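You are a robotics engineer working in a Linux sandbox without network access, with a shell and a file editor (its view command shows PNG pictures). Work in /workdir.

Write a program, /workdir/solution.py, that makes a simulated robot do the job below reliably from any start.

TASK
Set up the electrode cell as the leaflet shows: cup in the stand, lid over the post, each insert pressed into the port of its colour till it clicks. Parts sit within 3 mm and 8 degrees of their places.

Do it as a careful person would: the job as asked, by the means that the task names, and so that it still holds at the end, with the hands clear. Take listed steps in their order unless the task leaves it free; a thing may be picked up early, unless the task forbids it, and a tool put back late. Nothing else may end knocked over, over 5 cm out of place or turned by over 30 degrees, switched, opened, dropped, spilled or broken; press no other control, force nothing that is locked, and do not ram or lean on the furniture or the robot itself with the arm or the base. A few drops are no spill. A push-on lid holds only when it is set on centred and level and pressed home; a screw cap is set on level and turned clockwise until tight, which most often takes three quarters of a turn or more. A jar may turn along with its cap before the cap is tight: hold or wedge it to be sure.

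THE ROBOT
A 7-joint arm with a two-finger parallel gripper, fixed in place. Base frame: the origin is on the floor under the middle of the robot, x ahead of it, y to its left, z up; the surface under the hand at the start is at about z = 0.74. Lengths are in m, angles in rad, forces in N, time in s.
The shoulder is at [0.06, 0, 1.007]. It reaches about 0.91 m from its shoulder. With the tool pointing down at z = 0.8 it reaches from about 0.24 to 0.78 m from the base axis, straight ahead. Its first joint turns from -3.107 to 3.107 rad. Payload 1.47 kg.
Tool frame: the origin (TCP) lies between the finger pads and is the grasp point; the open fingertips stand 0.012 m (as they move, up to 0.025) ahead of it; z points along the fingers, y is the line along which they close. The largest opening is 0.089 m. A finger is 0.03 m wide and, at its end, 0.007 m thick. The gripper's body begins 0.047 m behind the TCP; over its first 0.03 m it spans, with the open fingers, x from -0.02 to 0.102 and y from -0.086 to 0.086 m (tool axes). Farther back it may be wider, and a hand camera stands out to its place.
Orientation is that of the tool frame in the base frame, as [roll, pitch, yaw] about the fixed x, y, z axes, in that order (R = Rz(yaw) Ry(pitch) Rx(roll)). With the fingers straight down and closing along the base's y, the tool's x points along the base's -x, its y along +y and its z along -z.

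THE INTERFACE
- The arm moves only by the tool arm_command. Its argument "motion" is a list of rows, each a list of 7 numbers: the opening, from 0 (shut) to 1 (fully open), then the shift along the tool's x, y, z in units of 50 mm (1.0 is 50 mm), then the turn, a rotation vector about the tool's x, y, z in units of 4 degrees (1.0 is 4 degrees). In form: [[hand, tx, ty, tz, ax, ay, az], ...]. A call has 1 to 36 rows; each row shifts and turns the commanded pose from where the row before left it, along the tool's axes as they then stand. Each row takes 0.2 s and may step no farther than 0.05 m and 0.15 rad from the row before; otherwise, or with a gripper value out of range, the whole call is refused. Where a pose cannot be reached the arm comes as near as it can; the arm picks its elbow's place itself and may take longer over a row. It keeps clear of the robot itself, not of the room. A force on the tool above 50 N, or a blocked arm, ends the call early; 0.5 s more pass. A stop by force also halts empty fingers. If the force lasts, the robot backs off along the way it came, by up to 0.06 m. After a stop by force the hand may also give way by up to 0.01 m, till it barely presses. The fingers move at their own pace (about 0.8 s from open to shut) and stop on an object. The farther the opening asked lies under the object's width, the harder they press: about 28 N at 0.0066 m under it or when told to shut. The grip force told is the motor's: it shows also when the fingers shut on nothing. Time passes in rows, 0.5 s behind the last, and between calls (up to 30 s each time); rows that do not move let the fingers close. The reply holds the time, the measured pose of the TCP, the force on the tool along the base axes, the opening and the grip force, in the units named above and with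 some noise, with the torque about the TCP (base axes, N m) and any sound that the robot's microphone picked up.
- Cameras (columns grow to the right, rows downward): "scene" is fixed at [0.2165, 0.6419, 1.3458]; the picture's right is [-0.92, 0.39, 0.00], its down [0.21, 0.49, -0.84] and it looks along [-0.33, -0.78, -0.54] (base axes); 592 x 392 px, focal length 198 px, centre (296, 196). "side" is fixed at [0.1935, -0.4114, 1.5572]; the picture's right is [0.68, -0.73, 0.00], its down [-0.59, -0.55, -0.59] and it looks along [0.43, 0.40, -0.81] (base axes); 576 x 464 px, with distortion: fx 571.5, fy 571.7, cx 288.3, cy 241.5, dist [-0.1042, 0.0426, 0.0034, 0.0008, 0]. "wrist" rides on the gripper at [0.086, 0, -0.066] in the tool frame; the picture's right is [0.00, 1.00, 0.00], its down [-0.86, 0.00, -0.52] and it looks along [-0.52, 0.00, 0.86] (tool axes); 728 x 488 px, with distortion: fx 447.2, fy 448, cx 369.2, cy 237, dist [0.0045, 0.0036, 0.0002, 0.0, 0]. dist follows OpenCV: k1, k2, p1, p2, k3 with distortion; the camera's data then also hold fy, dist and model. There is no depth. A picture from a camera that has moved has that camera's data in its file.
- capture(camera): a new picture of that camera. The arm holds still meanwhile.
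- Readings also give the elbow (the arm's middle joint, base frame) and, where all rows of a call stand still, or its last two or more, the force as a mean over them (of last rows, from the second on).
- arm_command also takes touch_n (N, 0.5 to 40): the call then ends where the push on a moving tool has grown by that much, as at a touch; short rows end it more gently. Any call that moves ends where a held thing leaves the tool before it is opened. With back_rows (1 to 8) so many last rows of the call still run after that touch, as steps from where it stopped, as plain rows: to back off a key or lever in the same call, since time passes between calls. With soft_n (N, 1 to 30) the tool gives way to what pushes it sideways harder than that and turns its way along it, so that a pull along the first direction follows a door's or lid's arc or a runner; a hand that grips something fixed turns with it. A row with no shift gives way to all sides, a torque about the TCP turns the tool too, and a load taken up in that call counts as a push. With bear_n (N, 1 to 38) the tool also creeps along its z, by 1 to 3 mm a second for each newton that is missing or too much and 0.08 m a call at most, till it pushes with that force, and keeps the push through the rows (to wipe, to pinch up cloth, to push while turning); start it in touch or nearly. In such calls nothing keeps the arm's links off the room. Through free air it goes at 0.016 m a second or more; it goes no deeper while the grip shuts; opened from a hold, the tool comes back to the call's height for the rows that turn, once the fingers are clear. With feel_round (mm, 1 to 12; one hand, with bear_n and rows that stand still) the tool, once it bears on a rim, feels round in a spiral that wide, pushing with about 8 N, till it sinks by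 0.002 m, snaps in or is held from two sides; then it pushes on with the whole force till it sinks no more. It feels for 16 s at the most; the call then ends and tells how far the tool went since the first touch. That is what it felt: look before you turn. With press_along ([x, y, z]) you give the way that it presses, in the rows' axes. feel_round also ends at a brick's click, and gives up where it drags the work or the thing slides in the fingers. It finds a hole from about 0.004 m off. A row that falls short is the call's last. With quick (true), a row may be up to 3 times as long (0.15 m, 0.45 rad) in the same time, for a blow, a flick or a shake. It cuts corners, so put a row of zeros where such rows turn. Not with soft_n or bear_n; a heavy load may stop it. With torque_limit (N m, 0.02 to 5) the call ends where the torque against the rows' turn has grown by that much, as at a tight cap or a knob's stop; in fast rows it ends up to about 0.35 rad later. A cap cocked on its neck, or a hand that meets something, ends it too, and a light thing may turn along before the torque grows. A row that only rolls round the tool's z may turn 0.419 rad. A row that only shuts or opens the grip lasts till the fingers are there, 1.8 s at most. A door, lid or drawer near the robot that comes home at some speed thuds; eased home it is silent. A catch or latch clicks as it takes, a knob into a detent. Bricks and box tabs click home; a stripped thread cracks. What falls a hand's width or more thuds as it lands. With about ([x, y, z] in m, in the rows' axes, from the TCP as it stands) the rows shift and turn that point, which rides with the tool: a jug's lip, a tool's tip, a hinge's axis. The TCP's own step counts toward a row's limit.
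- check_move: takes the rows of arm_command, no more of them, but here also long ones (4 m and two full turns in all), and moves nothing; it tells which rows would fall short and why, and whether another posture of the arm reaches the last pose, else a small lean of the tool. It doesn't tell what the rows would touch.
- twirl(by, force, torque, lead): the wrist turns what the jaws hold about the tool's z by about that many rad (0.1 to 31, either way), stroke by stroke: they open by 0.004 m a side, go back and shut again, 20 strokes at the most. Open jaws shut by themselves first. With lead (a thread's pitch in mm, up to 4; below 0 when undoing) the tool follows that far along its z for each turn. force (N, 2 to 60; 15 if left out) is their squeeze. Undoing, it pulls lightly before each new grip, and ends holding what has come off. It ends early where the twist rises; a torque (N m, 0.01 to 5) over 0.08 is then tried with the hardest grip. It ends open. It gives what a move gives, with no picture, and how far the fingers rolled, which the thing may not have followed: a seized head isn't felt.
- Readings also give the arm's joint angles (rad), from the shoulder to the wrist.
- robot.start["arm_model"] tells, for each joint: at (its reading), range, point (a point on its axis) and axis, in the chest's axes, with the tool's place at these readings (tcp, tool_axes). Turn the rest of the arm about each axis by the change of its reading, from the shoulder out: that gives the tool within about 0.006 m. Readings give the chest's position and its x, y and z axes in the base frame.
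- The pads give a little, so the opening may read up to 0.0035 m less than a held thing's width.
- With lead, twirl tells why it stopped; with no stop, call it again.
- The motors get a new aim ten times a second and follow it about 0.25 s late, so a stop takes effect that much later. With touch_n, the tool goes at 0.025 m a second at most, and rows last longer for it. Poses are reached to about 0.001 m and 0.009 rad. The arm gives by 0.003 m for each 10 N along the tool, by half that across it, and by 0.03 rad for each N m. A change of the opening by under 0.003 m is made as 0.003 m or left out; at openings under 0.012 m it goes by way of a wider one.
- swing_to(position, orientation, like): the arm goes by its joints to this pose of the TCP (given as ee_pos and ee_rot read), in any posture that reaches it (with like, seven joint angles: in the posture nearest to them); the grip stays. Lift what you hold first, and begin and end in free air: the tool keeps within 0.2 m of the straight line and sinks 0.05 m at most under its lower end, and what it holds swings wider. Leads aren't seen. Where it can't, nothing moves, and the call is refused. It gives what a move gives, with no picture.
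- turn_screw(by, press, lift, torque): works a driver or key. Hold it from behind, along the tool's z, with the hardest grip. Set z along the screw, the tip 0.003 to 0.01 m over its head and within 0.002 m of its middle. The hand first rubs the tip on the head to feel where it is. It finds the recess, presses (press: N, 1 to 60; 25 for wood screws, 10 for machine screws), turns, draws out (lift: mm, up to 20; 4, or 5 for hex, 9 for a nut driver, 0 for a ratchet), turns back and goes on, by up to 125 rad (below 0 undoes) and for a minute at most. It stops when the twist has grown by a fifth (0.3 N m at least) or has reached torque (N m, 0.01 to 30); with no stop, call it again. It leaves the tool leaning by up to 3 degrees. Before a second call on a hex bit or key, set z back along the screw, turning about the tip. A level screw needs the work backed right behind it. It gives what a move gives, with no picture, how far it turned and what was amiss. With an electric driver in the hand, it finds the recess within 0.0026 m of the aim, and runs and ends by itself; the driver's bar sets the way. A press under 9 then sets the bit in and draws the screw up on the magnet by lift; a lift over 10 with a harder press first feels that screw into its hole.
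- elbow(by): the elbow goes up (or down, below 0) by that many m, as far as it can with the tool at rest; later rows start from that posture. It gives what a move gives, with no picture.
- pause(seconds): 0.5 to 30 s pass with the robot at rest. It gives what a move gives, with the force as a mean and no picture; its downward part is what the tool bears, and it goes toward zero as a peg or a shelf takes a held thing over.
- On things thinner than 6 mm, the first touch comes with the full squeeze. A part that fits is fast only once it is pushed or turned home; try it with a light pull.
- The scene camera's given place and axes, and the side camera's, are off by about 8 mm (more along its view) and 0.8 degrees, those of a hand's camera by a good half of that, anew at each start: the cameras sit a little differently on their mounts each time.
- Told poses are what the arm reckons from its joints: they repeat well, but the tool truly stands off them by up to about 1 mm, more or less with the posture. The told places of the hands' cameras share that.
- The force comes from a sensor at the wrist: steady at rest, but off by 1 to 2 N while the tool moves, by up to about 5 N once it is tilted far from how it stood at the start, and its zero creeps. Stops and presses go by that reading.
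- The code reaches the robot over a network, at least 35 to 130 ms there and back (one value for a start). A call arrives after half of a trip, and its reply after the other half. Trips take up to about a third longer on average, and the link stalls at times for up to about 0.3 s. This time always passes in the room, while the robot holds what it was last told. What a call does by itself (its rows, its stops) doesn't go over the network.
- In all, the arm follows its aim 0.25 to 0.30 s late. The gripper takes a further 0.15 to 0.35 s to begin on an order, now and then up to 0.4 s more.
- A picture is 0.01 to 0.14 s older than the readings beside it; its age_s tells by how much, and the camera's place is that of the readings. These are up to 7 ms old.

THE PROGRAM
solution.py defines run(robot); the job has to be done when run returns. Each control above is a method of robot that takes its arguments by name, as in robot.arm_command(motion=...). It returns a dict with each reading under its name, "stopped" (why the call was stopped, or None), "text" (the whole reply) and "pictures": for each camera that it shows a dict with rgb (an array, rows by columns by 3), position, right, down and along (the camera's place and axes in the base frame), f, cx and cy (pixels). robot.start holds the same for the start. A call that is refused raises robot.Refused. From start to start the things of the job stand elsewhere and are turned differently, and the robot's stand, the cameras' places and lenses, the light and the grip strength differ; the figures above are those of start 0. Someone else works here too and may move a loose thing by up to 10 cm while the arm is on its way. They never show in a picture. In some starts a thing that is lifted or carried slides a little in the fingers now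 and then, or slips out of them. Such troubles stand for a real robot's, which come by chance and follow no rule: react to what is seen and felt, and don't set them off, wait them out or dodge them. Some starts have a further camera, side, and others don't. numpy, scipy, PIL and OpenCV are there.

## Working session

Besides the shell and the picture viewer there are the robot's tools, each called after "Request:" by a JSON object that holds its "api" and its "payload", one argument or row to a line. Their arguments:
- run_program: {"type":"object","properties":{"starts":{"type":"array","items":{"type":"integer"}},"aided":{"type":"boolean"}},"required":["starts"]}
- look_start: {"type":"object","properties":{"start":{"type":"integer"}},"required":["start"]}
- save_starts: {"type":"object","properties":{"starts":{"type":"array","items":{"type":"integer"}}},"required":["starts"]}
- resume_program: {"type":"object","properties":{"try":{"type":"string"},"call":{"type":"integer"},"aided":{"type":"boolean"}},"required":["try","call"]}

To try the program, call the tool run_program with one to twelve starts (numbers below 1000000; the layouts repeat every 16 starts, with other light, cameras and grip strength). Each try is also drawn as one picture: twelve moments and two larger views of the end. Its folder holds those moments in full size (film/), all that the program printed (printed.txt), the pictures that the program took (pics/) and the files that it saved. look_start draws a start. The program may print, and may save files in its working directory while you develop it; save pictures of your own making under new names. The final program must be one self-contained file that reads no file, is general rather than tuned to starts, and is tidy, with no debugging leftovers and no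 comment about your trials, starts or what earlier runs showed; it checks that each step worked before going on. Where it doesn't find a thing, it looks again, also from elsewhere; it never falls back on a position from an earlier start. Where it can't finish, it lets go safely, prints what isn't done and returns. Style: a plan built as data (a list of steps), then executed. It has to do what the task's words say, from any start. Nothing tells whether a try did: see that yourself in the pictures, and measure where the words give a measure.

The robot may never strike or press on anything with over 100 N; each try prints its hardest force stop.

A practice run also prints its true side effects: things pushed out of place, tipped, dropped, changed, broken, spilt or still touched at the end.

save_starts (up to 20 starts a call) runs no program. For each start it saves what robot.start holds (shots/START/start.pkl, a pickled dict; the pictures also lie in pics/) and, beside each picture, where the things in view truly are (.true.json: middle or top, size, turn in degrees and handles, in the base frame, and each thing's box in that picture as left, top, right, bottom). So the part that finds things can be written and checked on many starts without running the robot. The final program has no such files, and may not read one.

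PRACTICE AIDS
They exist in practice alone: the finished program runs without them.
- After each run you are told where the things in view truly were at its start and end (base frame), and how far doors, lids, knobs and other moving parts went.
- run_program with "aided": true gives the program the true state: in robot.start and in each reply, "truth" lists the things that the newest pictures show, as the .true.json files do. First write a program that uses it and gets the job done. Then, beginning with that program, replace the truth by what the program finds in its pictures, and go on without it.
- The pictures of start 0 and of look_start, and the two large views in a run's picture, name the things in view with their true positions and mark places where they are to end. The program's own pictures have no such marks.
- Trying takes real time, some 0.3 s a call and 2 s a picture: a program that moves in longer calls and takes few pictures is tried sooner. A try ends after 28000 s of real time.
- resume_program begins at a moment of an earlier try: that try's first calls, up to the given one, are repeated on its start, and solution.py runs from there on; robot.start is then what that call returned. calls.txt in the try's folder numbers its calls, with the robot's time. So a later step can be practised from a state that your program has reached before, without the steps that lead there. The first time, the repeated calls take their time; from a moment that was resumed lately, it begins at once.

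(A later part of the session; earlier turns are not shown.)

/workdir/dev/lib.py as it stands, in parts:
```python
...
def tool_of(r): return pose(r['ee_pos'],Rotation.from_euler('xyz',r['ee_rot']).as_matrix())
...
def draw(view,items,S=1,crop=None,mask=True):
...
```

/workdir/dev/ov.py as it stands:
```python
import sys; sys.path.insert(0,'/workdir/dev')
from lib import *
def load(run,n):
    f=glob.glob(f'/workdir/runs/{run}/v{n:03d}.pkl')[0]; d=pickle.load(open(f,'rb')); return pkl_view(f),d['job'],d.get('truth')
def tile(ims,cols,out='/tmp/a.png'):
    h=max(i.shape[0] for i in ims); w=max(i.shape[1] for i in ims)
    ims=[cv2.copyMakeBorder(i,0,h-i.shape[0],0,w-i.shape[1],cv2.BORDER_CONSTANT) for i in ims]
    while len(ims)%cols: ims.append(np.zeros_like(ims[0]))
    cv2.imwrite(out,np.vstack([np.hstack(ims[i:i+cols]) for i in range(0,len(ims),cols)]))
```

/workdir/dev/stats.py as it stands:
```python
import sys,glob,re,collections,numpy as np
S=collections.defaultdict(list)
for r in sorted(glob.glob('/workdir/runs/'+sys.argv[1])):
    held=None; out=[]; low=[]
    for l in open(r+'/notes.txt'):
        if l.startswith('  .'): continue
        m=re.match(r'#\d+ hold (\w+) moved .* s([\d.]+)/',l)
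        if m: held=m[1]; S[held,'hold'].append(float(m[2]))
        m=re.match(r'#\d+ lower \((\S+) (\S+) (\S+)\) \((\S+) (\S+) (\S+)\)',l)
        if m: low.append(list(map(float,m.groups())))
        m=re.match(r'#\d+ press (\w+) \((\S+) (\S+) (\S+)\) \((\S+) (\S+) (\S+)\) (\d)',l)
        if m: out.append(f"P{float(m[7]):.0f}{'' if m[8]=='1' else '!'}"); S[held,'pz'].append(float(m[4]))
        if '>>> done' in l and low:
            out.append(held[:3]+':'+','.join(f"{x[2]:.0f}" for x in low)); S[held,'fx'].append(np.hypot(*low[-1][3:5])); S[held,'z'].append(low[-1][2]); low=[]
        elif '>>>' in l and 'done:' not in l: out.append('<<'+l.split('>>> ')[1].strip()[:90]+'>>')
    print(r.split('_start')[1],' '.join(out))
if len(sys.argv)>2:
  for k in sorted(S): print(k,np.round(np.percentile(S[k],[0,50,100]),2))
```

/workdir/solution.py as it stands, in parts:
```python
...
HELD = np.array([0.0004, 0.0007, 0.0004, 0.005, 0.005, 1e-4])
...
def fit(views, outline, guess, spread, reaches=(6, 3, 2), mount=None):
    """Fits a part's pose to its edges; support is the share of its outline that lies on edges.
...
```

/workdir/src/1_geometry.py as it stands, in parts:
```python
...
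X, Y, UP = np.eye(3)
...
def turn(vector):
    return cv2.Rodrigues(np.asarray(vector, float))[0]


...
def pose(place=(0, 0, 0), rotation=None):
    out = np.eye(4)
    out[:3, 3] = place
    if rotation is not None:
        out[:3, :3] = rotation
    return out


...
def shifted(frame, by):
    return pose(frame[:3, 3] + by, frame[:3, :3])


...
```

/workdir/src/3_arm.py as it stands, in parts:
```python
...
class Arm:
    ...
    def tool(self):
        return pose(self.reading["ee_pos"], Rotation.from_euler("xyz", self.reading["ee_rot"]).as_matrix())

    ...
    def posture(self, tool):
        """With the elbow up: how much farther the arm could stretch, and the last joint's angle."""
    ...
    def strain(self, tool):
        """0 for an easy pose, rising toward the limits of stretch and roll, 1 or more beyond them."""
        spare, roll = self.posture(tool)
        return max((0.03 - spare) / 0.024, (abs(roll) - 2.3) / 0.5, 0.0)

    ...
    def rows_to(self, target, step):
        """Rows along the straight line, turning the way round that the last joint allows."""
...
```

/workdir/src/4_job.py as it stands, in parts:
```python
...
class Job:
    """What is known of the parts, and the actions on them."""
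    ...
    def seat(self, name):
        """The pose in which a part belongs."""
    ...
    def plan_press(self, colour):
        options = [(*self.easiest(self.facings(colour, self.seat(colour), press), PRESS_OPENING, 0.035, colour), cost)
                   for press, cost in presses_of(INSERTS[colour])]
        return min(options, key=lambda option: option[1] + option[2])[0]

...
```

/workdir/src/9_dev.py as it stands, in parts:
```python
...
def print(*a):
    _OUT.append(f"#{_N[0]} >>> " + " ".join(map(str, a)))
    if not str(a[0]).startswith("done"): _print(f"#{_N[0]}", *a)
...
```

Request:
{"api": "run_program", "payload": {
  "starts": [3,12,13,15,16,17,18,19,20,21,22,23],
  "aided": true
}}

```text
start 3: the program ran to its end; ended at 532 s after 337 calls; force stops 0; side effects: none; picture: runs/009_start3/film.png
truly, at the start (base frame, m): cell stand middle [0.707, -0.06, 0.797], turned 36.0 degrees; glass cell cup middle [0.707, 0.201, 0.783], turned -11.0 degrees; cell lid middle [0.6, 0.236, 0.755], turned 72.0 degrees; port stopper middle [0.645, -0.363, 0.816], turned -82.0 degrees; gas inlet tube middle [0.64, -0.328, 0.803], turned -82.0 degrees; counter electrode middle [0.635, -0.292, 0.812], turned -82.0 degrees; reference electrode middle [0.63, -0.256, 0.819], turned -82.0 degrees; working electrode middle [0.625, -0.221, 0.827], turned -82.0 degrees; cell parts board middle [0.659, 0.17, 0.744], turned -96.0 degrees
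truly, at the end (base frame, m): cell stand middle [0.707, -0.06, 0.797], turned 36.0 degrees; glass cell cup middle [0.71, -0.065, 0.797], turned -57.0 degrees; cell lid middle [0.702, -0.055, 0.834], turned 35.0 degrees; port stopper middle [0.718, -0.078, 0.844], turned -78.0 degrees; gas inlet tube middle [0.724, -0.06, 0.832], turned -78.0 degrees; counter electrode middle [0.7, -0.077, 0.841], turned -152.0 degrees; reference electrode middle [0.709, -0.049, 0.848], turned -77.0 degrees; working electrode middle [0.694, -0.06, 0.855], turned 180.0 degrees; cell leaflet middle [0.912, -0.002, 0.873], turned -90.0 degrees; electrode holder middle [0.633, -0.292, 0.778], turned -82.0 degrees; cell parts board middle [0.659, 0.17, 0.744], turned -96.0 degrees

start 12: the program ran to its end; ended at 521 s after 329 calls; force stops 0; side effects: none; picture: runs/009_start12/film.png
truly, at the start (base frame, m): cell stand middle [0.739, 0.089, 0.797], turned -82.0 degrees; glass cell cup middle [0.718, 0.329, 0.783], turned 86.0 degrees; cell lid middle [0.724, 0.227, 0.757], turned -125.0 degrees; port stopper middle [0.704, -0.178, 0.816], turned -82.0 degrees; gas inlet tube middle [0.699, -0.142, 0.803], turned -82.0 degrees; counter electrode middle [0.693, -0.106, 0.812], turned -82.0 degrees; reference electrode middle [0.688, -0.071, 0.819], turned -82.0 degrees; working electrode middle [0.683, -0.035, 0.827], turned -82.0 degrees; electrode holder middle [0.693, -0.106, 0.778], turned -82.0 degrees
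truly, at the end (base frame, m): cell stand middle [0.739, 0.089, 0.797], turned -82.0 degrees; glass cell cup middle [0.734, 0.089, 0.797], turned 85.0 degrees; cell lid middle [0.746, 0.09, 0.834], turned -82.0 degrees; port stopper middle [0.718, 0.087, 0.844], turned -75.0 degrees; gas inlet tube middle [0.731, 0.073, 0.832], turned -75.0 degrees; counter electrode middle [0.727, 0.103, 0.841], turned -73.0 degrees; reference electrode middle [0.747, 0.081, 0.848], turned 27.0 degrees; working electrode middle [0.744, 0.099, 0.856], turned -74.0 degrees; cell leaflet middle [0.972, 0.114, 0.873], turned -88.0 degrees; electrode holder middle [0.693, -0.105, 0.778], turned -81.0 degrees; cell parts board middle [0.749, 0.313, 0.744], turned -104.0 degrees
#321 green insert clicked home: the hand did not get to its place
#325 green insert clicked home: the hand did not get to its place
#329 green insert clicked home: the hand did not get to its place
#329 not done: green insert clicked home; hand clear

start 13: the program crashed; ended at 2 s after 2 calls; force stops 0; side effects: none; picture: runs/009_start13/film.png
truly, at the start (base frame, m): cell stand middle [0.531, 0.015, 0.797], turned -108.0 degrees; glass cell cup middle [0.623, 0.297, 0.78], turned 116.0 degrees; cell lid middle [0.557, 0.197, 0.757], turned 28.0 degrees; port stopper middle [0.567, -0.327, 0.816], turned -73.0 degrees; gas inlet tube middle [0.556, -0.292, 0.803], turned -73.0 degrees; counter electrode middle [0.545, -0.258, 0.812], turned -73.0 degrees; reference electrode middle [0.535, -0.224, 0.819], turned -73.0 degrees; working electrode middle [0.524, -0.189, 0.827], turned -73.0 degrees; electrode holder middle [0.545, -0.258, 0.778], turned -73.0 degrees
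truly, at the end (base frame, m): cell stand middle [0.531, 0.015, 0.797], turned -108.0 degrees; glass cell cup middle [0.623, 0.297, 0.78], turned 116.0 degrees; cell lid middle [0.557, 0.197, 0.757], turned 28.0 degrees; port stopper middle [0.567, -0.327, 0.816], turned -73.0 degrees; gas inlet tube middle [0.556, -0.292, 0.803], turned -73.0 degrees; counter electrode middle [0.545, -0.258, 0.812], turned -73.0 degrees; reference electrode middle [0.535, -0.224, 0.819], turned -73.0 degrees; working electrode middle [0.524, -0.189, 0.827], turned -73.0 degrees; electrode holder middle [0.545, -0.258, 0.778], turned -73.0 degrees
Traceback (most recent call last):
  File "solution.py", line 1237, in run
    try: _run(_Spy(robot))
         ~~~~^^^^^^^^^^^^^
  File "solution.py", line 1183, in run
    step.action(job, *step.arguments)
    ~~~~~~~~~~~^^^^^^^^^^^^^^^^^^^^^^
  File "solution.py", line 1101, in get_bearings
    views = [self.look_at(np.array([x, y, BENCH_Z]), yaw) for x, y, yaw in LOOKOUTS[:3]]
             ~~~~~~~~~~~~^^^^^^^^^^^^^^^^^^^^^^^^^^^^^^^^
  File "solution.py", line 865, in look_at
    self.travel(self.raised(tool, ABOVE_ALL))
    ~~~~~~~~~~~^^^^^^^^^^^^^^^^^^^^^^^^^^^^^^
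  File "solution.py", line 942, in travel
    arm.go(self.raised(target, height))
    ~~~~~~^^^^^^^^^^^^^^^^^^^^^^^^^^^^^
  File "solution.py", line 679, in go
    stop = self.move(target, step) if self.aim is not target else None
           ~~~~~~~~~^^^^^^^^^^^^^^
  File "solution.py", line 671, in move
    stop = self.send(self.rows_to(target, step) + self.still(2), **options)
  File "solution.py", line 662, in send
    self.reading = self.robot.arm_command(motion=motion, **options)
                   ~~~~~~~~~~~~~~~~~~~~~~^^^^^^^^^^^^^^^^^^^^^^^^^^
  File "solution.py", line 1218, in call
    r = f(**kw); _N[0] += 1
Refused: 1.0011261261261262 is not a number from 0 to 1

start 15: the program ran to its end; ended at 525 s after 337 calls; force stops 0; side effects: none; picture: runs/009_start15/film.png
truly, at the start (base frame, m): cell stand middle [0.651, 0.041, 0.797], turned -2.0 degrees; glass cell cup middle [0.659, 0.327, 0.783], turned 14.0 degrees; cell lid middle [0.654, 0.231, 0.757], turned 165.0 degrees; port stopper middle [0.66, -0.281, 0.816], turned -84.0 degrees; gas inlet tube middle [0.656, -0.245, 0.803], turned -84.0 degrees; counter electrode middle [0.652, -0.209, 0.812], turned -84.0 degrees; reference electrode middle [0.649, -0.173, 0.819], turned -84.0 degrees; working electrode middle [0.645, -0.137, 0.827], turned -84.0 degrees
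truly, at the end (base frame, m): cell stand middle [0.651, 0.041, 0.797], turned -2.0 degrees; glass cell cup middle [0.651, 0.036, 0.797], turned 43.0 degrees; cell lid middle [0.652, 0.048, 0.834], turned -4.0 degrees; port stopper middle [0.65, 0.02, 0.844], turned -86.0 degrees; gas inlet tube middle [0.665, 0.03, 0.832], turned -87.0 degrees; counter electrode middle [0.636, 0.032, 0.841], turned -88.0 degrees; reference electrode middle [0.661, 0.048, 0.848], turned 125.0 degrees; working electrode middle [0.642, 0.049, 0.855], turned 144.0 degrees; cell leaflet middle [0.892, 0.071, 0.873], turned -95.0 degrees; electrode holder middle [0.653, -0.209, 0.778], turned -84.0 degrees; cell parts board middle [0.674, 0.275, 0.744], turned -106.0 degrees

start 16: the program ran to its end; ended at 491 s after 307 calls; force stops 0; side effects: none; picture: runs/009_start16/film.png
truly, at the start (base frame, m): cell stand middle [0.562, -0.027, 0.797], turned 176.0 degrees; glass cell cup middle [0.573, 0.269, 0.783], turned 103.0 degrees; cell lid middle [0.598, 0.128, 0.757], turned -105.0 degrees; port stopper middle [0.583, -0.34, 0.816], turned -98.0 degrees; gas inlet tube middle [0.588, -0.304, 0.803], turned -98.0 degrees; counter electrode middle [0.593, -0.269, 0.812], turned -98.0 degrees; reference electrode middle [0.598, -0.233, 0.819], turned -98.0 degrees; working electrode middle [0.602, -0.197, 0.827], turned -98.0 degrees; electrode holder middle [0.593, -0.269, 0.778], turned -98.0 degrees
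truly, at the end (base frame, m): cell stand middle [0.562, -0.027, 0.797], turned 176.0 degrees; glass cell cup middle [0.563, -0.022, 0.797], turned 164.0 degrees; cell lid middle [0.562, -0.035, 0.834], turned 177.0 degrees; port stopper middle [0.563, -0.007, 0.844], turned -101.0 degrees; gas inlet tube middle [0.548, -0.017, 0.832], turned -103.0 degrees; counter electrode middle [0.577, -0.018, 0.841], turned -9.0 degrees; reference electrode middle [0.553, -0.034, 0.848], turned 127.0 degrees; working electrode middle [0.571, -0.035, 0.855], turned -40.0 degrees; cell leaflet middle [0.808, 0.031, 0.873], turned -90.0 degrees; electrode holder middle [0.592, -0.268, 0.778], turned -98.0 degrees; cell parts board middle [0.61, 0.218, 0.744], turned -79.0 degrees

start 17: the program ran to its end; ended at 523 s after 316 calls; force stops 0; side effects: none; picture: runs/009_start17/film.png
truly, at the start (base frame, m): cell stand middle [0.611, 0.097, 0.797], turned -114.0 degrees; glass cell cup middle [0.516, 0.414, 0.781], turned -31.0 degrees; cell lid middle [0.521, 0.249, 0.757], turned -29.0 degrees; port stopper middle [0.579, -0.233, 0.816], turned -96.0 degrees; gas inlet tube middle [0.583, -0.197, 0.803], turned -96.0 degrees; counter electrode middle [0.587, -0.162, 0.812], turned -96.0 degrees; reference electrode middle [0.591, -0.126, 0.819], turned -96.0 degrees; working electrode middle [0.595, -0.09, 0.827], turned -96.0 degrees; electrode holder middle [0.587, -0.162, 0.778], turned -96.0 degrees; blue scrub top middle [0.797, -0.282, 0.788], its own corners (two of the hem, then the upper outer ends) [[0.703, -0.291, 0.747], [0.807, -0.263, 0.746], [0.716, -0.412, 0.756], [0.728, -0.223, 0.745]], the middle of its top edge [0.907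, -0.315, 0.749], 12% lying open; laundry basket middle [0.805, -0.305, 0.785], turned -90.0 degrees
truly, at the end (base frame, m): cell stand middle [0.611, 0.097, 0.797], turned -114.0 degrees; glass cell cup middle [0.606, 0.098, 0.797], turned -46.0 degrees; cell lid middle [0.617, 0.094, 0.834], turned -113.0 degrees; port stopper middle [0.591, 0.104, 0.844], turned -90.0 degrees; gas inlet tube middle [0.595, 0.087, 0.832], turned -90.0 degrees; counter electrode middle [0.607, 0.114, 0.841], turned -105.0 degrees; reference electrode middle [0.613, 0.085, 0.848], turned -75.0 degrees; working electrode middle [0.62, 0.102, 0.855], turned 47.0 degrees; cell leaflet middle [0.816, 0.146, 0.873], turned -89.0 degrees; cell parts board middle [0.544, 0.31, 0.744], turned -73.0 degrees; electrode holder middle [0.587, -0.161, 0.778], turned -96.0 degrees; desiccator leaflet middle [0.754, 0.1, 1.553], turned -90.0 degrees

start 18: the program ran to its end; ended at 523 s after 332 calls; force stops 0; side effects: none; picture: runs/009_start18/film.png
truly, at the start (base frame, m): cell stand middle [0.561, 0.141, 0.797], turned 9.0 degrees; glass cell cup middle [0.585, 0.444, 0.783], turned 18.0 degrees; cell lid middle [0.618, 0.287, 0.757], turned -86.0 degrees; port stopper middle [0.568, -0.184, 0.816], turned -75.0 degrees; gas inlet tube middle [0.559, -0.149, 0.803], turned -75.0 degrees; counter electrode middle [0.55, -0.115, 0.812], turned -75.0 degrees; reference electrode middle [0.541, -0.08, 0.819], turned -75.0 degrees; working electrode middle [0.532, -0.045, 0.827], turned -75.0 degrees; cell parts board middle [0.56, 0.359, 0.744], turned -88.0 degrees
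truly, at the end (base frame, m): cell stand middle [0.561, 0.141, 0.797], turned 9.0 degrees; glass cell cup middle [0.561, 0.136, 0.797], turned 80.0 degrees; cell lid middle [0.559, 0.148, 0.834], turned 7.0 degrees; port stopper middle [0.563, 0.121, 0.844], turned -81.0 degrees; gas inlet tube middle [0.576, 0.133, 0.832], turned -131.0 degrees; counter electrode middle [0.547, 0.129, 0.841], turned -83.0 degrees; reference electrode middle [0.568, 0.15, 0.848], turned -63.0 degrees; working electrode middle [0.55, 0.147, 0.855], turned 175.0 degrees; electrode holder middle [0.549, -0.114, 0.778], turned -75.0 degrees; cell leaflet middle [0.817, 0.213, 0.873], turned -97.0 degrees; cell parts board middle [0.56, 0.359, 0.744], turned -88.0 degrees

start 19: the program ran to its end; ended at 543 s after 332 calls; force stops 0; side effects: none; picture: runs/009_start19/film.png
truly, at the start (base frame, m): cell stand middle [0.707, -0.06, 0.797], turned 36.0 degrees; glass cell cup middle [0.707, 0.201, 0.783], turned -11.0 degrees; cell lid middle [0.6, 0.236, 0.755], turned 72.0 degrees; port stopper middle [0.645, -0.363, 0.816], turned -82.0 degrees; gas inlet tube middle [0.64, -0.328, 0.803], turned -82.0 degrees; counter electrode middle [0.635, -0.292, 0.812], turned -82.0 degrees; reference electrode middle [0.63, -0.256, 0.819], turned -82.0 degrees; working electrode middle [0.625, -0.221, 0.827], turned -82.0 degrees
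truly, at the end (base frame, m): cell stand middle [0.707, -0.06, 0.797], turned 36.0 degrees; glass cell cup middle [0.709, -0.065, 0.797], turned -58.0 degrees; cell lid middle [0.702, -0.055, 0.834], turned 34.0 degrees; port stopper middle [0.718, -0.078, 0.844], turned -108.0 degrees; gas inlet tube middle [0.724, -0.061, 0.832], turned -60.0 degrees; counter electrode middle [0.699, -0.077, 0.841], turned -63.0 degrees; reference electrode middle [0.709, -0.05, 0.848], turned -97.0 degrees; working electrode middle [0.694, -0.06, 0.855], turned 177.0 degrees; cell leaflet middle [0.912, -0.002, 0.873], turned -90.0 degrees; electrode holder middle [0.634, -0.292, 0.778], turned -82.0 degrees; cell parts board middle [0.659, 0.17, 0.744], turned -96.0 degrees

start 20: the program ran to its end; ended at 542 s after 341 calls; force stops 0; side effects: none; picture: runs/009_start20/film.png
truly, at the start (base frame, m): cell stand middle [0.719, 0.06, 0.797], turned -117.0 degrees; glass cell cup middle [0.643, 0.311, 0.783], turned -131.0 degrees; cell lid middle [0.635, 0.205, 0.757], turned 100.0 degrees; port stopper middle [0.619, -0.276, 0.816], turned -102.0 degrees; gas inlet tube middle [0.627, -0.24, 0.803], turned -102.0 degrees; counter electrode middle [0.634, -0.205, 0.812], turned -102.0 degrees; reference electrode middle [0.642, -0.17, 0.819], turned -102.0 degrees; working electrode middle [0.65, -0.135, 0.826], turned -102.0 degrees
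truly, at the end (base frame, m): cell stand middle [0.719, 0.06, 0.797], turned -117.0 degrees; glass cell cup middle [0.714, 0.062, 0.797], turned -146.0 degrees; cell lid middle [0.725, 0.056, 0.834], turned -116.0 degrees; port stopper middle [0.7, 0.068, 0.844], turned -99.0 degrees; gas inlet tube middle [0.703, 0.051, 0.832], turned -83.0 degrees; counter electrode middle [0.716, 0.077, 0.841], turned -98.0 degrees; reference electrode middle [0.722, 0.048, 0.848], turned 8.0 degrees; working electrode middle [0.729, 0.065, 0.855], turned -37.0 degrees; cell leaflet middle [0.92, 0.039, 0.873], turned -92.0 degrees; cell parts board middle [0.659, 0.272, 0.744], turned -89.0 degrees; electrode holder middle [0.634, -0.205, 0.778], turned -103.0 degrees

start 21: the program ran to its end; ended at 760 s after 519 calls; force stops 0; side effects: cell working is still touched; picture: runs/009_start21/film.png
truly, at the start (base frame, m): cell stand middle [0.68, -0.026, 0.797], turned -92.0 degrees; glass cell cup middle [0.68, 0.292, 0.78], turned 8.0 degrees; cell lid middle [0.65, 0.124, 0.757], turned 1.0 degrees; port stopper middle [0.689, -0.31, 0.816], turned -80.0 degrees; gas inlet tube middle [0.683, -0.274, 0.803], turned -80.0 degrees; counter electrode middle [0.676, -0.239, 0.812], turned -80.0 degrees; reference electrode middle [0.67, -0.203, 0.819], turned -80.0 degrees; working electrode middle [0.663, -0.168, 0.827], turned -80.0 degrees; electrode holder middle [0.676, -0.239, 0.778], turned -80.0 degrees
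truly, at the end (base frame, m): cell stand middle [0.68, -0.026, 0.797], turned -92.0 degrees; glass cell cup middle [0.675, -0.025, 0.797], turned 5.0 degrees; cell lid middle [0.688, -0.025, 0.834], turned -93.0 degrees; port stopper middle [0.66, -0.024, 0.844], turned -84.0 degrees; gas inlet tube middle [0.67, -0.039, 0.832], turned -77.0 degrees; counter electrode middle [0.671, -0.009, 0.841], turned -99.0 degrees; reference electrode middle [0.687, -0.034, 0.848], turned -69.0 degrees; working electrode middle [0.686, -0.011, 0.934], turned 70.0 degrees; cell leaflet middle [0.882, 0.09, 0.873], turned -90.0 degrees; electrode holder middle [0.676, -0.239, 0.778], turned -80.0 degrees; cell parts board middle [0.628, 0.194, 0.744], turned -77.0 degrees
#375 green insert in its port: the green does not go into its place
#445 green insert in its port: the green does not go into its place
#519 green insert in its port: the green does not go into its place
#519 not done: green insert in its port; green insert clicked home; hand clear

start 22: the program ran to its end; ended at 554 s after 344 calls; force stops 0; side effects: none; picture: runs/009_start22/film.png
truly, at the start (base frame, m): cell stand middle [0.616, 0.096, 0.797], turned -156.0 degrees; glass cell cup middle [0.621, 0.368, 0.783], turned 9.0 degrees; cell lid middle [0.61, 0.249, 0.757], turned -93.0 degrees; port stopper middle [0.651, -0.232, 0.816], turned -98.0 degrees; gas inlet tube middle [0.656, -0.196, 0.803], turned -98.0 degrees; counter electrode middle [0.661, -0.161, 0.812], turned -98.0 degrees; reference electrode middle [0.666, -0.125, 0.819], turned -98.0 degrees; working electrode middle [0.672, -0.09, 0.827], turned -98.0 degrees; electrode holder middle [0.661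, -0.161, 0.778], turned -98.0 degrees
truly, at the end (base frame, m): cell stand middle [0.616, 0.096, 0.797], turned -156.0 degrees; glass cell cup middle [0.613, 0.101, 0.797], turned 72.0 degrees; cell lid middle [0.618, 0.09, 0.834], turned -155.0 degrees; port stopper middle [0.606, 0.115, 0.844], turned -109.0 degrees; gas inlet tube middle [0.598, 0.099, 0.832], turned -135.0 degrees; counter electrode middle [0.624, 0.111, 0.841], turned 35.0 degrees; reference electrode middle [0.61, 0.086, 0.848], turned 157.0 degrees; working electrode middle [0.627, 0.093, 0.855], turned -39.0 degrees; cell leaflet middle [0.839, 0.207, 0.873], turned -95.0 degrees; cell parts board middle [0.612, 0.291, 0.744], turned -93.0 degrees; electrode holder middle [0.661, -0.161, 0.778], turned -98.0 degrees

start 23: the program ran to its end; ended at 540 s after 339 calls; force stops 0; side effects: none; picture: runs/009_start23/film.png
truly, at the start (base frame, m): cell stand middle [0.676, 0.168, 0.797], turned 76.0 degrees; glass cell cup middle [0.653, 0.424, 0.783], turned 60.0 degrees; cell lid middle [0.555, 0.398, 0.757], turned -17.0 degrees; port stopper middle [0.627, -0.152, 0.816], turned -80.0 degrees; gas inlet tube middle [0.621, -0.117, 0.803], turned -80.0 degrees; counter electrode middle [0.615, -0.081, 0.812], turned -80.0 degrees; reference electrode middle [0.609, -0.046, 0.819], turned -80.0 degrees; working electrode middle [0.602, -0.01, 0.827], turned -80.0 degrees; electrode holder middle [0.615, -0.081, 0.778], turned -80.0 degrees
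truly, at the end (base frame, m): cell stand middle [0.676, 0.168, 0.797], turned 76.0 degrees; glass cell cup middle [0.681, 0.165, 0.797], turned 41.0 degrees; cell lid middle [0.668, 0.169, 0.834], turned 74.0 degrees; port stopper middle [0.695, 0.161, 0.844], turned -80.0 degrees; gas inlet tube middle [0.689, 0.178, 0.832], turned -38.0 degrees; counter electrode middle [0.681, 0.15, 0.841], turned -116.0 degrees; reference electrode middle [0.67, 0.178, 0.848], turned -81.0 degrees; working electrode middle [0.665, 0.16, 0.855], turned -111.0 degrees; cell leaflet middle [0.875, 0.162, 0.873], turned -92.0 degrees; electrode holder middle [0.613, -0.081, 0.778], turned -80.0 degrees; cell parts board middle [0.601, 0.385, 0.744], turned -96.0 degrees; desiccator leaflet middle [0.804, 0.15, 1.553], turned -90.0 degrees
```

```bash
cd /workdir; python3 dev/stats.py '009*' | cut -c1-260; grep -h 'slid?' runs/009*/notes.txt | cut -c1-170 | head; sed -n '/done: green insert in its port/,$p' runs/009_start12/notes.txt | head -8 | cut -c1-230; grep -v '^  \.' runs/009_start21/notes.txt | sed -n '/done: blue insert clicked/,$p' | grep -v track | head -32 | cut -c1-170
```

```text
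12 cup:1 lid:1 bla:-0 P10 yel:4 P24 red:1 P26 blu:1 P16 gre:0 <<green insert clicked home: the hand did not get to its place>> <<green insert clicked home: the hand did not get to its place>> <<green insert clicked home: the hand did not get to its place>>
13 
15 cup:0 lid:1 bla:-0 P13 yel:-0 P27 red:0 P16 blu:1 P27 gre:-0 P15
16 cup:0 lid:1 bla:8,-1 P13 yel:0 P23 red:-1 P17 blu:-0 P15 gre:-0 P25
17 cup:1 lid:1 bla:-1 P24 yel:0 P13 red:0 P14 blu:0 P25 gre:0 P13
18 cup:0 lid:1 bla:-0 P20 yel:-0 P24 red:0 P14 blu:1 P26 gre:1 P20
19 cup:1 lid:1 bla:-0 P20 yel:0 P15 red:0 P23 blu:2 P13 gre:1 P18
20 cup:1 lid:1 bla:-0 P19 yel:0 P19 red:0 P21 blu:0 P20 gre:0 P19
21 cup:0 lid:1 bla:-1 P25 yel:4 P14 red:-0 P20 blu:-1 P19 <<green insert in its port: the green does not go into its place>> <<green insert in its port: the green does not go into its place>> <<green insert in its port: the green does not go into its place>>
22 cup:0 lid:1 bla:-0 P18 yel:1 P20 red:0 P27 blu:-2 P19 gre:-0 P15
23 cup:1 lid:1 bla:-0 P29 yel:1 P16 red:1 P15 blu:1 P25 gre:1 P19
3 cup:0 lid:1 bla:-0 P25 yel:1 P26 red:1 P16 blu:0 P21 gre:1 P14
#253 slid? [688.3 -69.5 891.7] h105.1 z[0.003 -0.004] s0.71/86 [688.6 -70.3 893.3] h105.1 z[0.007 -0.010] s0.79/85
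#305 slid? [745.7 97.6 911.4] h-68.0 z[-0.008 0.001] s0.72/67 [747.6 93.0 905.3] h-67.9 z[-0.001 -0.020] s0.79/73
#304 slid? [688.2 -15.5 910.6] h-93.0 z[-0.011 -0.014] s0.65/92 [688.4 -19.7 902.4] h-93.0 z[-0.013 0.039] s0.77/97
#317 slid? [688.0 -14.8 912.1] h-92.5 z[-0.003 0.014] s0.68/97 [687.9 -13.7 914.0] h-92.5 z[0.000 -0.035] s0.78/94
#328 slid? [687.6 -14.9 912.0] h-92.5 z[-0.001 0.020] s0.66/98 [687.6 -14.1 913.3] h-92.5 z[0.003 -0.033] s0.78/95
#340 slid? [687.3 -14.9 911.2] h-92.2 z[-0.000 0.013] s0.67/97 [687.3 -13.9 912.9] h-92.2 z[0.003 -0.035] s0.77/94
#353 slid? [687.8 -15.4 911.3] h-92.7 z[0.002 0.026] s0.66/98 [687.7 -14.0 909.2] h-92.7 z[0.003 -0.001] s0.73/101
#365 slid? [688.2 -14.8 911.4] h-92.1 z[-0.008 0.004] s0.70/98 [688.1 -14.2 912.4] h-92.1 z[-0.002 -0.047] s0.80/94
#377 slid? [687.8 -14.7 911.9] h-92.7 z[-0.002 0.014] s0.67/97 [687.8 -13.5 914.0] h-92.7 z[0.001 -0.038] s0.79/94
#388 slid? [688.1 -15.3 911.5] h-92.6 z[-0.002 0.018] s0.69/98 [688.0 -13.9 909.6] h-92.6 z[0.002 -0.016] s0.70/101
#317 >>> done: green insert in its port
  .318 t510.4 arm_c 3  p[0.7427, 0.1035, 0.9789] F[-0.86, 0.03, 0.05] w0.0055 g0.1 j7 -1.623 
  .319 t511.8 arm_c 20  p[0.7425, 0.1035, 0.9778] F[-0.9, 0.1, 0.3] w0.0055 g0.0 j7 -1.518 {'out of reach, approached as far as the arm can': 'row 3 (row 3: the arm is stretched; short by 0.002 m and 0.105 rad)'}
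  .320 t512.9 arm_c 18  p[0.7413, 0.103, 0.9774] F[-0.4, -0.1, -0.1] w0.0055 g0.0 j7 -1.522 {'out of reach, approached as far as the arm can': 'row 1 (row 1: the arm is stretched; short by 0.002 m and 0.087 rad)'}
  .321 t513.7 arm_c 18  p[0.7407, 0.1021, 0.9776] F[-0.3, -0.1, 0.1] w0.0055 g0.1 j7 -1.496 {'out of reach, approached as far as the arm can': 'row 1 (row 1: the arm is stretched; short by 0.002 m and 0.07 rad)'}
#321 >>> green insert clicked home: the hand did not get to its place
  .322 t514.9 arm_c 3  p[0.7407, 0.1021, 0.9778] F[-0.3, -0.25, 0.12] w0.0055 g0.1 j7 -1.497 
  .323 t515.8 arm_c 18  p[0.7396, 0.1019, 0.9768] F[-0.6, 0.0, 0.0] w0.0055 g0.1 j7 -1.473 {'out of reach, approached as far as the arm can': 'row 1 (row 1: the arm is stretched; short by 0.002 m and 0.07 rad)'}
#290 >>> done: blue insert clicked home
#291 plan pick green [0.0 0.0 84.9] h120.0 z[-0.000 0.000] 0.537 (0.08 0.78)
#294 plan pick green [-0.0 0.0 84.9] h120.0 z[-0.000 -0.000] 0.532 (0.08 0.78)
#294 approach ['green'] (-1.05 0.70 -0.51) 0.251
#299 hold green moved (0.040 -0.13 0.19) (0.006 -0.46 0.000) [0.1 -0.1 85.6] h-0.0 z[0.012 -0.000] s0.88/90
#304 slid? [688.2 -15.5 910.6] h-93.0 z[-0.011 -0.014] s0.65/92 [688.4 -19.7 902.4] h-93.0 z[-0.013 0.039] s0.77/97
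#304 hold green moved (4.42 0.42 -8.87) (0.44 -2.49 0.021) [-4.4 0.3 94.4] h-0.0 z[0.055 -0.008] s0.77/97
#304 approach ['lid'] (0.16 1.96 9.24) 1.709
#306 hold green moved (-0.10 -0.022 0.12) (-0.028 0.36 -0.000) [-4.3 0.3 94.3] h-0.0 z[0.049 -0.007] s0.73/97
#306 approach ['lid'] (0.85 1.03 0.52) 0.727
#308 lower (0.35 0.07 49.98) True
#314 lower (0.55 0.17 49.88) (-0.73 0.18 8.99)
#317 slid? [688.0 -14.8 912.1] h-92.5 z[-0.003 0.014] s0.68/97 [687.9 -13.7 914.0] h-92.5 z[0.000 -0.035] s0.78/94
#317 hold green moved (-0.027 0.012 0.003) (-0.004 0.033 -0.000) [-4.3 0.3 94.3] h-0.0 z[0.048 -0.007] s0.68/97
#317 approach ['lid'] (0.023 0.22 -0.17) 0.382
#319 lower (-0.023 -0.12 49.97) True
#325 lower (0.28 0.28 49.87) (-0.61 -0.18 8.59)
#328 slid? [687.6 -14.9 912.0] h-92.5 z[-0.001 0.020] s0.66/98 [687.6 -14.1 913.3] h-92.5 z[0.003 -0.033] s0.78/95
#328 hold green moved (0.045 0.039 -0.11) (0.06 -0.15 0.000) [-4.3 0.3 94.4] h-0.0 z[0.051 -0.008] s0.66/98
#328 approach ['lid'] (-0.004 -0.91 -0.62) 0.364
#331 lower (0.042 0.11 50.42) True
#337 lower (0.44 0.011 50.32) (-0.70 0.06 8.51)
#340 slid? [687.3 -14.9 911.2] h-92.2 z[-0.000 0.013] s0.67/97 [687.3 -13.9 912.9] h-92.2 z[0.003 -0.035] s0.77/94
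#340 hold green moved (-0.11 -0.25 0.034) (-0.23 0.13 -0.001) [-4.2 0.1 94.3] h-0.0 z[0.049 -0.004] s0.67/97
#340 approach ['lid'] (0.50 0.15 0.38) 0.409
#343 lower (-0.24 -0.25 50.32) True
#350 lower (-0.54 -0.35 50.22) (-0.72 -0.07 9.14)
#353 slid? [687.8 -15.4 911.3] h-92.7 z[0.002 0.026] s0.66/98 [687.7 -14.0 909.2] h-92.7 z[0.003 -0.001] s0.73/101
#353 hold green moved (0.018 -0.16 -0.29) (-0.08 -0.31 -0.001) [-4.2 -0.1 94.6] h-0.0 z[0.054 -0.003] s0.66/98
#353 approach ['lid'] (-0.48 -1.54 0.21) 1.044
#356 lower (0.08 -0.10 49.89) True
#362 lower (-0.32 -0.20 49.79) (-0.45 0.08 8.22)
```

```bash
cd /workdir/dev; cat > /tmp/t.py <<'E'
import sys; sys.path.insert(0,'/workdir/dev')
from ov import *
ims=[]
for run,n in [('009_start21',299),('009_start21',304),('009_start21',306),('009_start12',305),('009_start12',300)]:
    ns=[int(f[-7:-4]) for f in sorted(glob.glob(f'/workdir/runs/{run}/v*.pkl'))]; n=min(ns,key=lambda k:abs(k-n))
    v,j,tr=load(run,n); c=j['held']; print(run,n,c,[ (t['centre'],t['tilt']) for t in tr if 'working' in t['name']], v.tool[:3,3])
    if c is None: continue
    s=fit([v],partial(insert_outline,c),v.tool@j['grasp'],HELD,(3,2,2))
    ims.append(draw(v,[(partial(insert_outline,c),s.frame)],3,(310,100,430,420),False))
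tile(ims,5)
E
OMP_NUM_THREADS=1 python3 /tmp/t.py;  grep -E 'hold green|pick green' ../runs/009_start12/notes.txt
```

```text
009_start21 299 green [([0.663, -0.168, 0.902], 0)] [ 0.6629 -0.1676  0.9755]
009_start21 304 green [([0.688, -0.016, 0.923], 1)] [ 0.6875 -0.0169  0.9968]
009_start21 306 green [([0.687, -0.012, 0.932], 2)] [ 0.6869 -0.0149  1.0057]
009_start12 305 green [([0.746, 0.098, 0.922], 0)] [0.7432 0.1028 0.9957]
009_start12 301 green [([0.683, -0.035, 0.902], 0)] [ 0.6818 -0.03    0.9756]
#293 plan pick green [-1.5 5.5 84.4] h-75.0 z[0.076 -0.285] 2.313 (0.11 -1.73)
#296 plan pick green [-1.5 5.5 84.4] h-75.0 z[0.076 -0.285] 2.164 (0.11 -1.73)
#301 hold green moved (-0.63 -0.77 0.59) (-0.46 -0.029 0.000) [20.1 -0.8 81.1] h-0.1 z[-0.295 0.008] s0.97/93
#305 hold green moved (0.66 -0.07 -0.85) (-0.005 0.06 0.000) [19.7 -0.8 82.1] h-0.1 z[-0.296 0.008] s0.72/67
```

View /tmp/a.png

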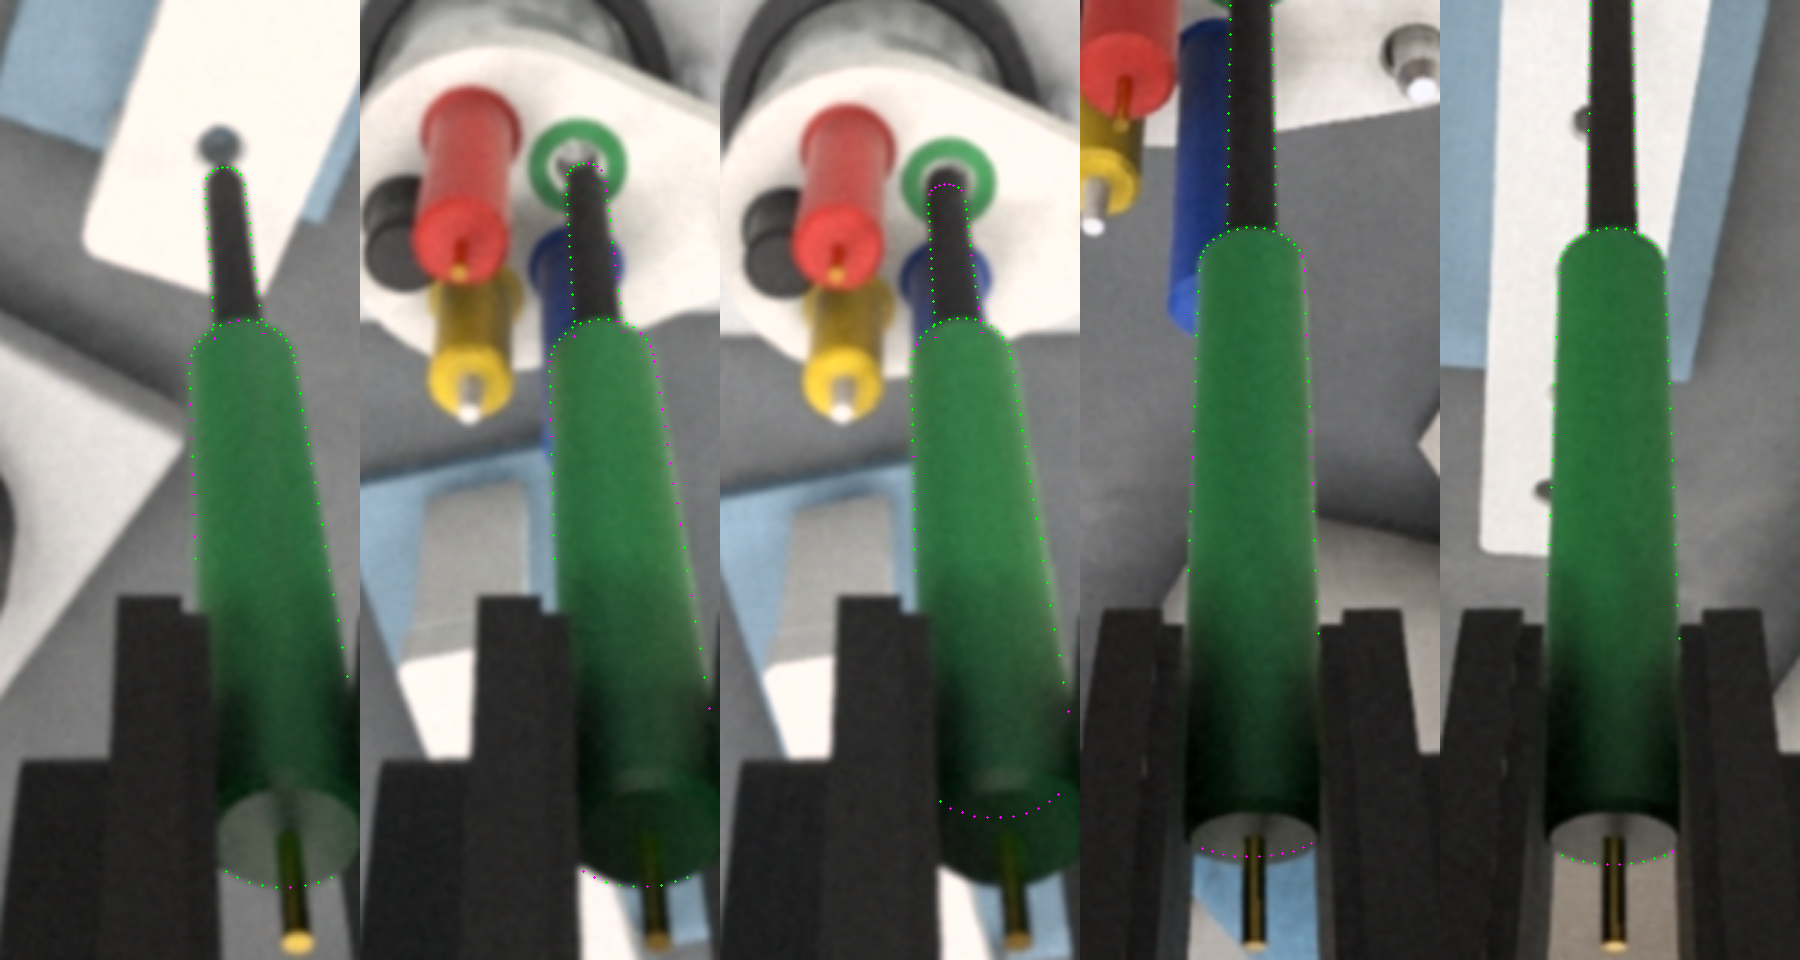

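```bash
cd /workdir/dev; cat > /tmp/t.py <<'E'
import sys; sys.path.insert(0,'/workdir/dev')
from ov import *
np.set_printoptions(suppress=True,linewidth=200,precision=3)
run='009_start12'
L=pickle.load(open(f'/workdir/runs/{run}/log.pkl','rb'))
v,j,tr=load(run,305)
class R: start=pickle.load(open('/workdir/shots/12/start.pkl','rb'))
job=Job(R); job.where=j['where']; job.seated=j['seated']+['green']; job.where['green']=job.seat('green')
job.arm.reading=L[317][2]; job.arm.aim=job.arm.tool
print(job.arm.tool, job.arm.posture(job.arm.tool), L[317][2]['joint angles'],L[317][2]['elbow'])
g=job.plan_press('green'); h=shifted(g,.035*UP); print(h,job.arm.posture(h),job.arm.strain(h))
for i in (318,319,320,328): t=tool_of(L[i][2]); print(job.arm.posture(t),L[i][2]['joint angles'],L[i][2]['elbow'],t[:3,2],t[:3,0])
a=job.arm.aim
for r in job.arm.rows_to(h,.04):
    a=a@pose(np.array(r[1:4])*.05,turn(np.radians(4)*np.array(r[4:]))); print(np.array(job.arm.posture(a)),a[:3,2])
E
OMP_NUM_THREADS=1 python3 /tmp/t.py
```

```text
[[-0.366  0.923  0.118  0.743]
 [ 0.883  0.385 -0.268  0.103]
 [-0.293  0.006 -0.956  0.979]
 [ 0.     0.     0.     1.   ]] (np.float64(0.015844173926345295), np.float64(-1.7975497112988197)) [0.152, 0.834, 0.215, 0.833, -0.456, 1.459, -1.623] [0.3071, 0.0491, 1.1661]
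[[ 0.98   0.126  0.152  0.754]
 [ 0.124 -0.992  0.019  0.1  ]
 [ 0.154  0.    -0.988  0.978]
 [ 0.     0.     0.     1.   ]] (np.float64(0.02670374047147661), np.float64(0.017113415358974746)) 0.1373441470218078
(np.float64(0.0001587574633297173), np.float64(-1.6473862788947107)) [0.216, 1.072, 0.124, 0.384, -0.358, 1.698, -1.518] [0.3341, 0.0669, 1.101] [ 0.05  -0.238 -0.97 ] [-0.175  0.954 -0.244]
(np.float64(0.00032189444960517566), np.float64(-1.6265081601833902)) [0.248, 1.018, -0.037, 0.483, -0.211, 1.648, -1.522] [0.3291, 0.066, 1.116] [ 0.045 -0.234 -0.971] [-0.157  0.958 -0.239]
(np.float64(0.00040281924390273005), np.float64(-1.5978920082292118)) [0.243, 1.005, -0.033, 0.504, -0.202, 1.641, -1.496] [0.3281, 0.0638, 1.12] [ 0.041 -0.224 -0.974] [-0.13   0.965 -0.228]
(np.float64(5.0191922015496715e-05), np.float64(-1.4442786436164525)) [0.239, 1.056, -0.098, 0.41, -0.106, 1.707, -1.374] [0.334, 0.061, 1.1059] [ 0.007 -0.191 -0.982] [ 0.02   0.981 -0.191]
[ 0.007 -1.723] [ 0.083 -0.255 -0.963]
[-0.001 -1.666] [ 0.052 -0.239 -0.97 ]
[-0.008 -1.562] [ 0.025 -0.219 -0.975]
[-0.013 -1.456] [ 0.002 -0.196 -0.981]
[-0.017 -1.349] [-0.015 -0.17  -0.985]
[-0.019 -1.241] [-0.027 -0.144 -0.989]
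[-0.021 -1.132] [-0.034 -0.116 -0.993]
[-0.02  -1.023] [-0.036 -0.089 -0.995]
[-0.019 -0.914] [-0.033 -0.063 -0.997]
[-0.017 -0.806] [-0.025 -0.039 -0.999]
[-0.013 -0.699] [-0.012 -0.018 -1.   ]
[-0.009 -0.594] [ 0.004  0.001 -1.   ]
[-0.004 -0.489] [ 0.024  0.016 -1.   ]
[ 0.002 -0.388] [ 0.047  0.026 -0.999]
[ 0.008 -0.288] [ 0.072  0.032 -0.997]
[ 0.014 -0.188] [ 0.099  0.033 -0.995]
[ 0.021 -0.086] [ 0.126  0.028 -0.992]
[0.027 0.017] [ 0.152  0.019 -0.988]
```

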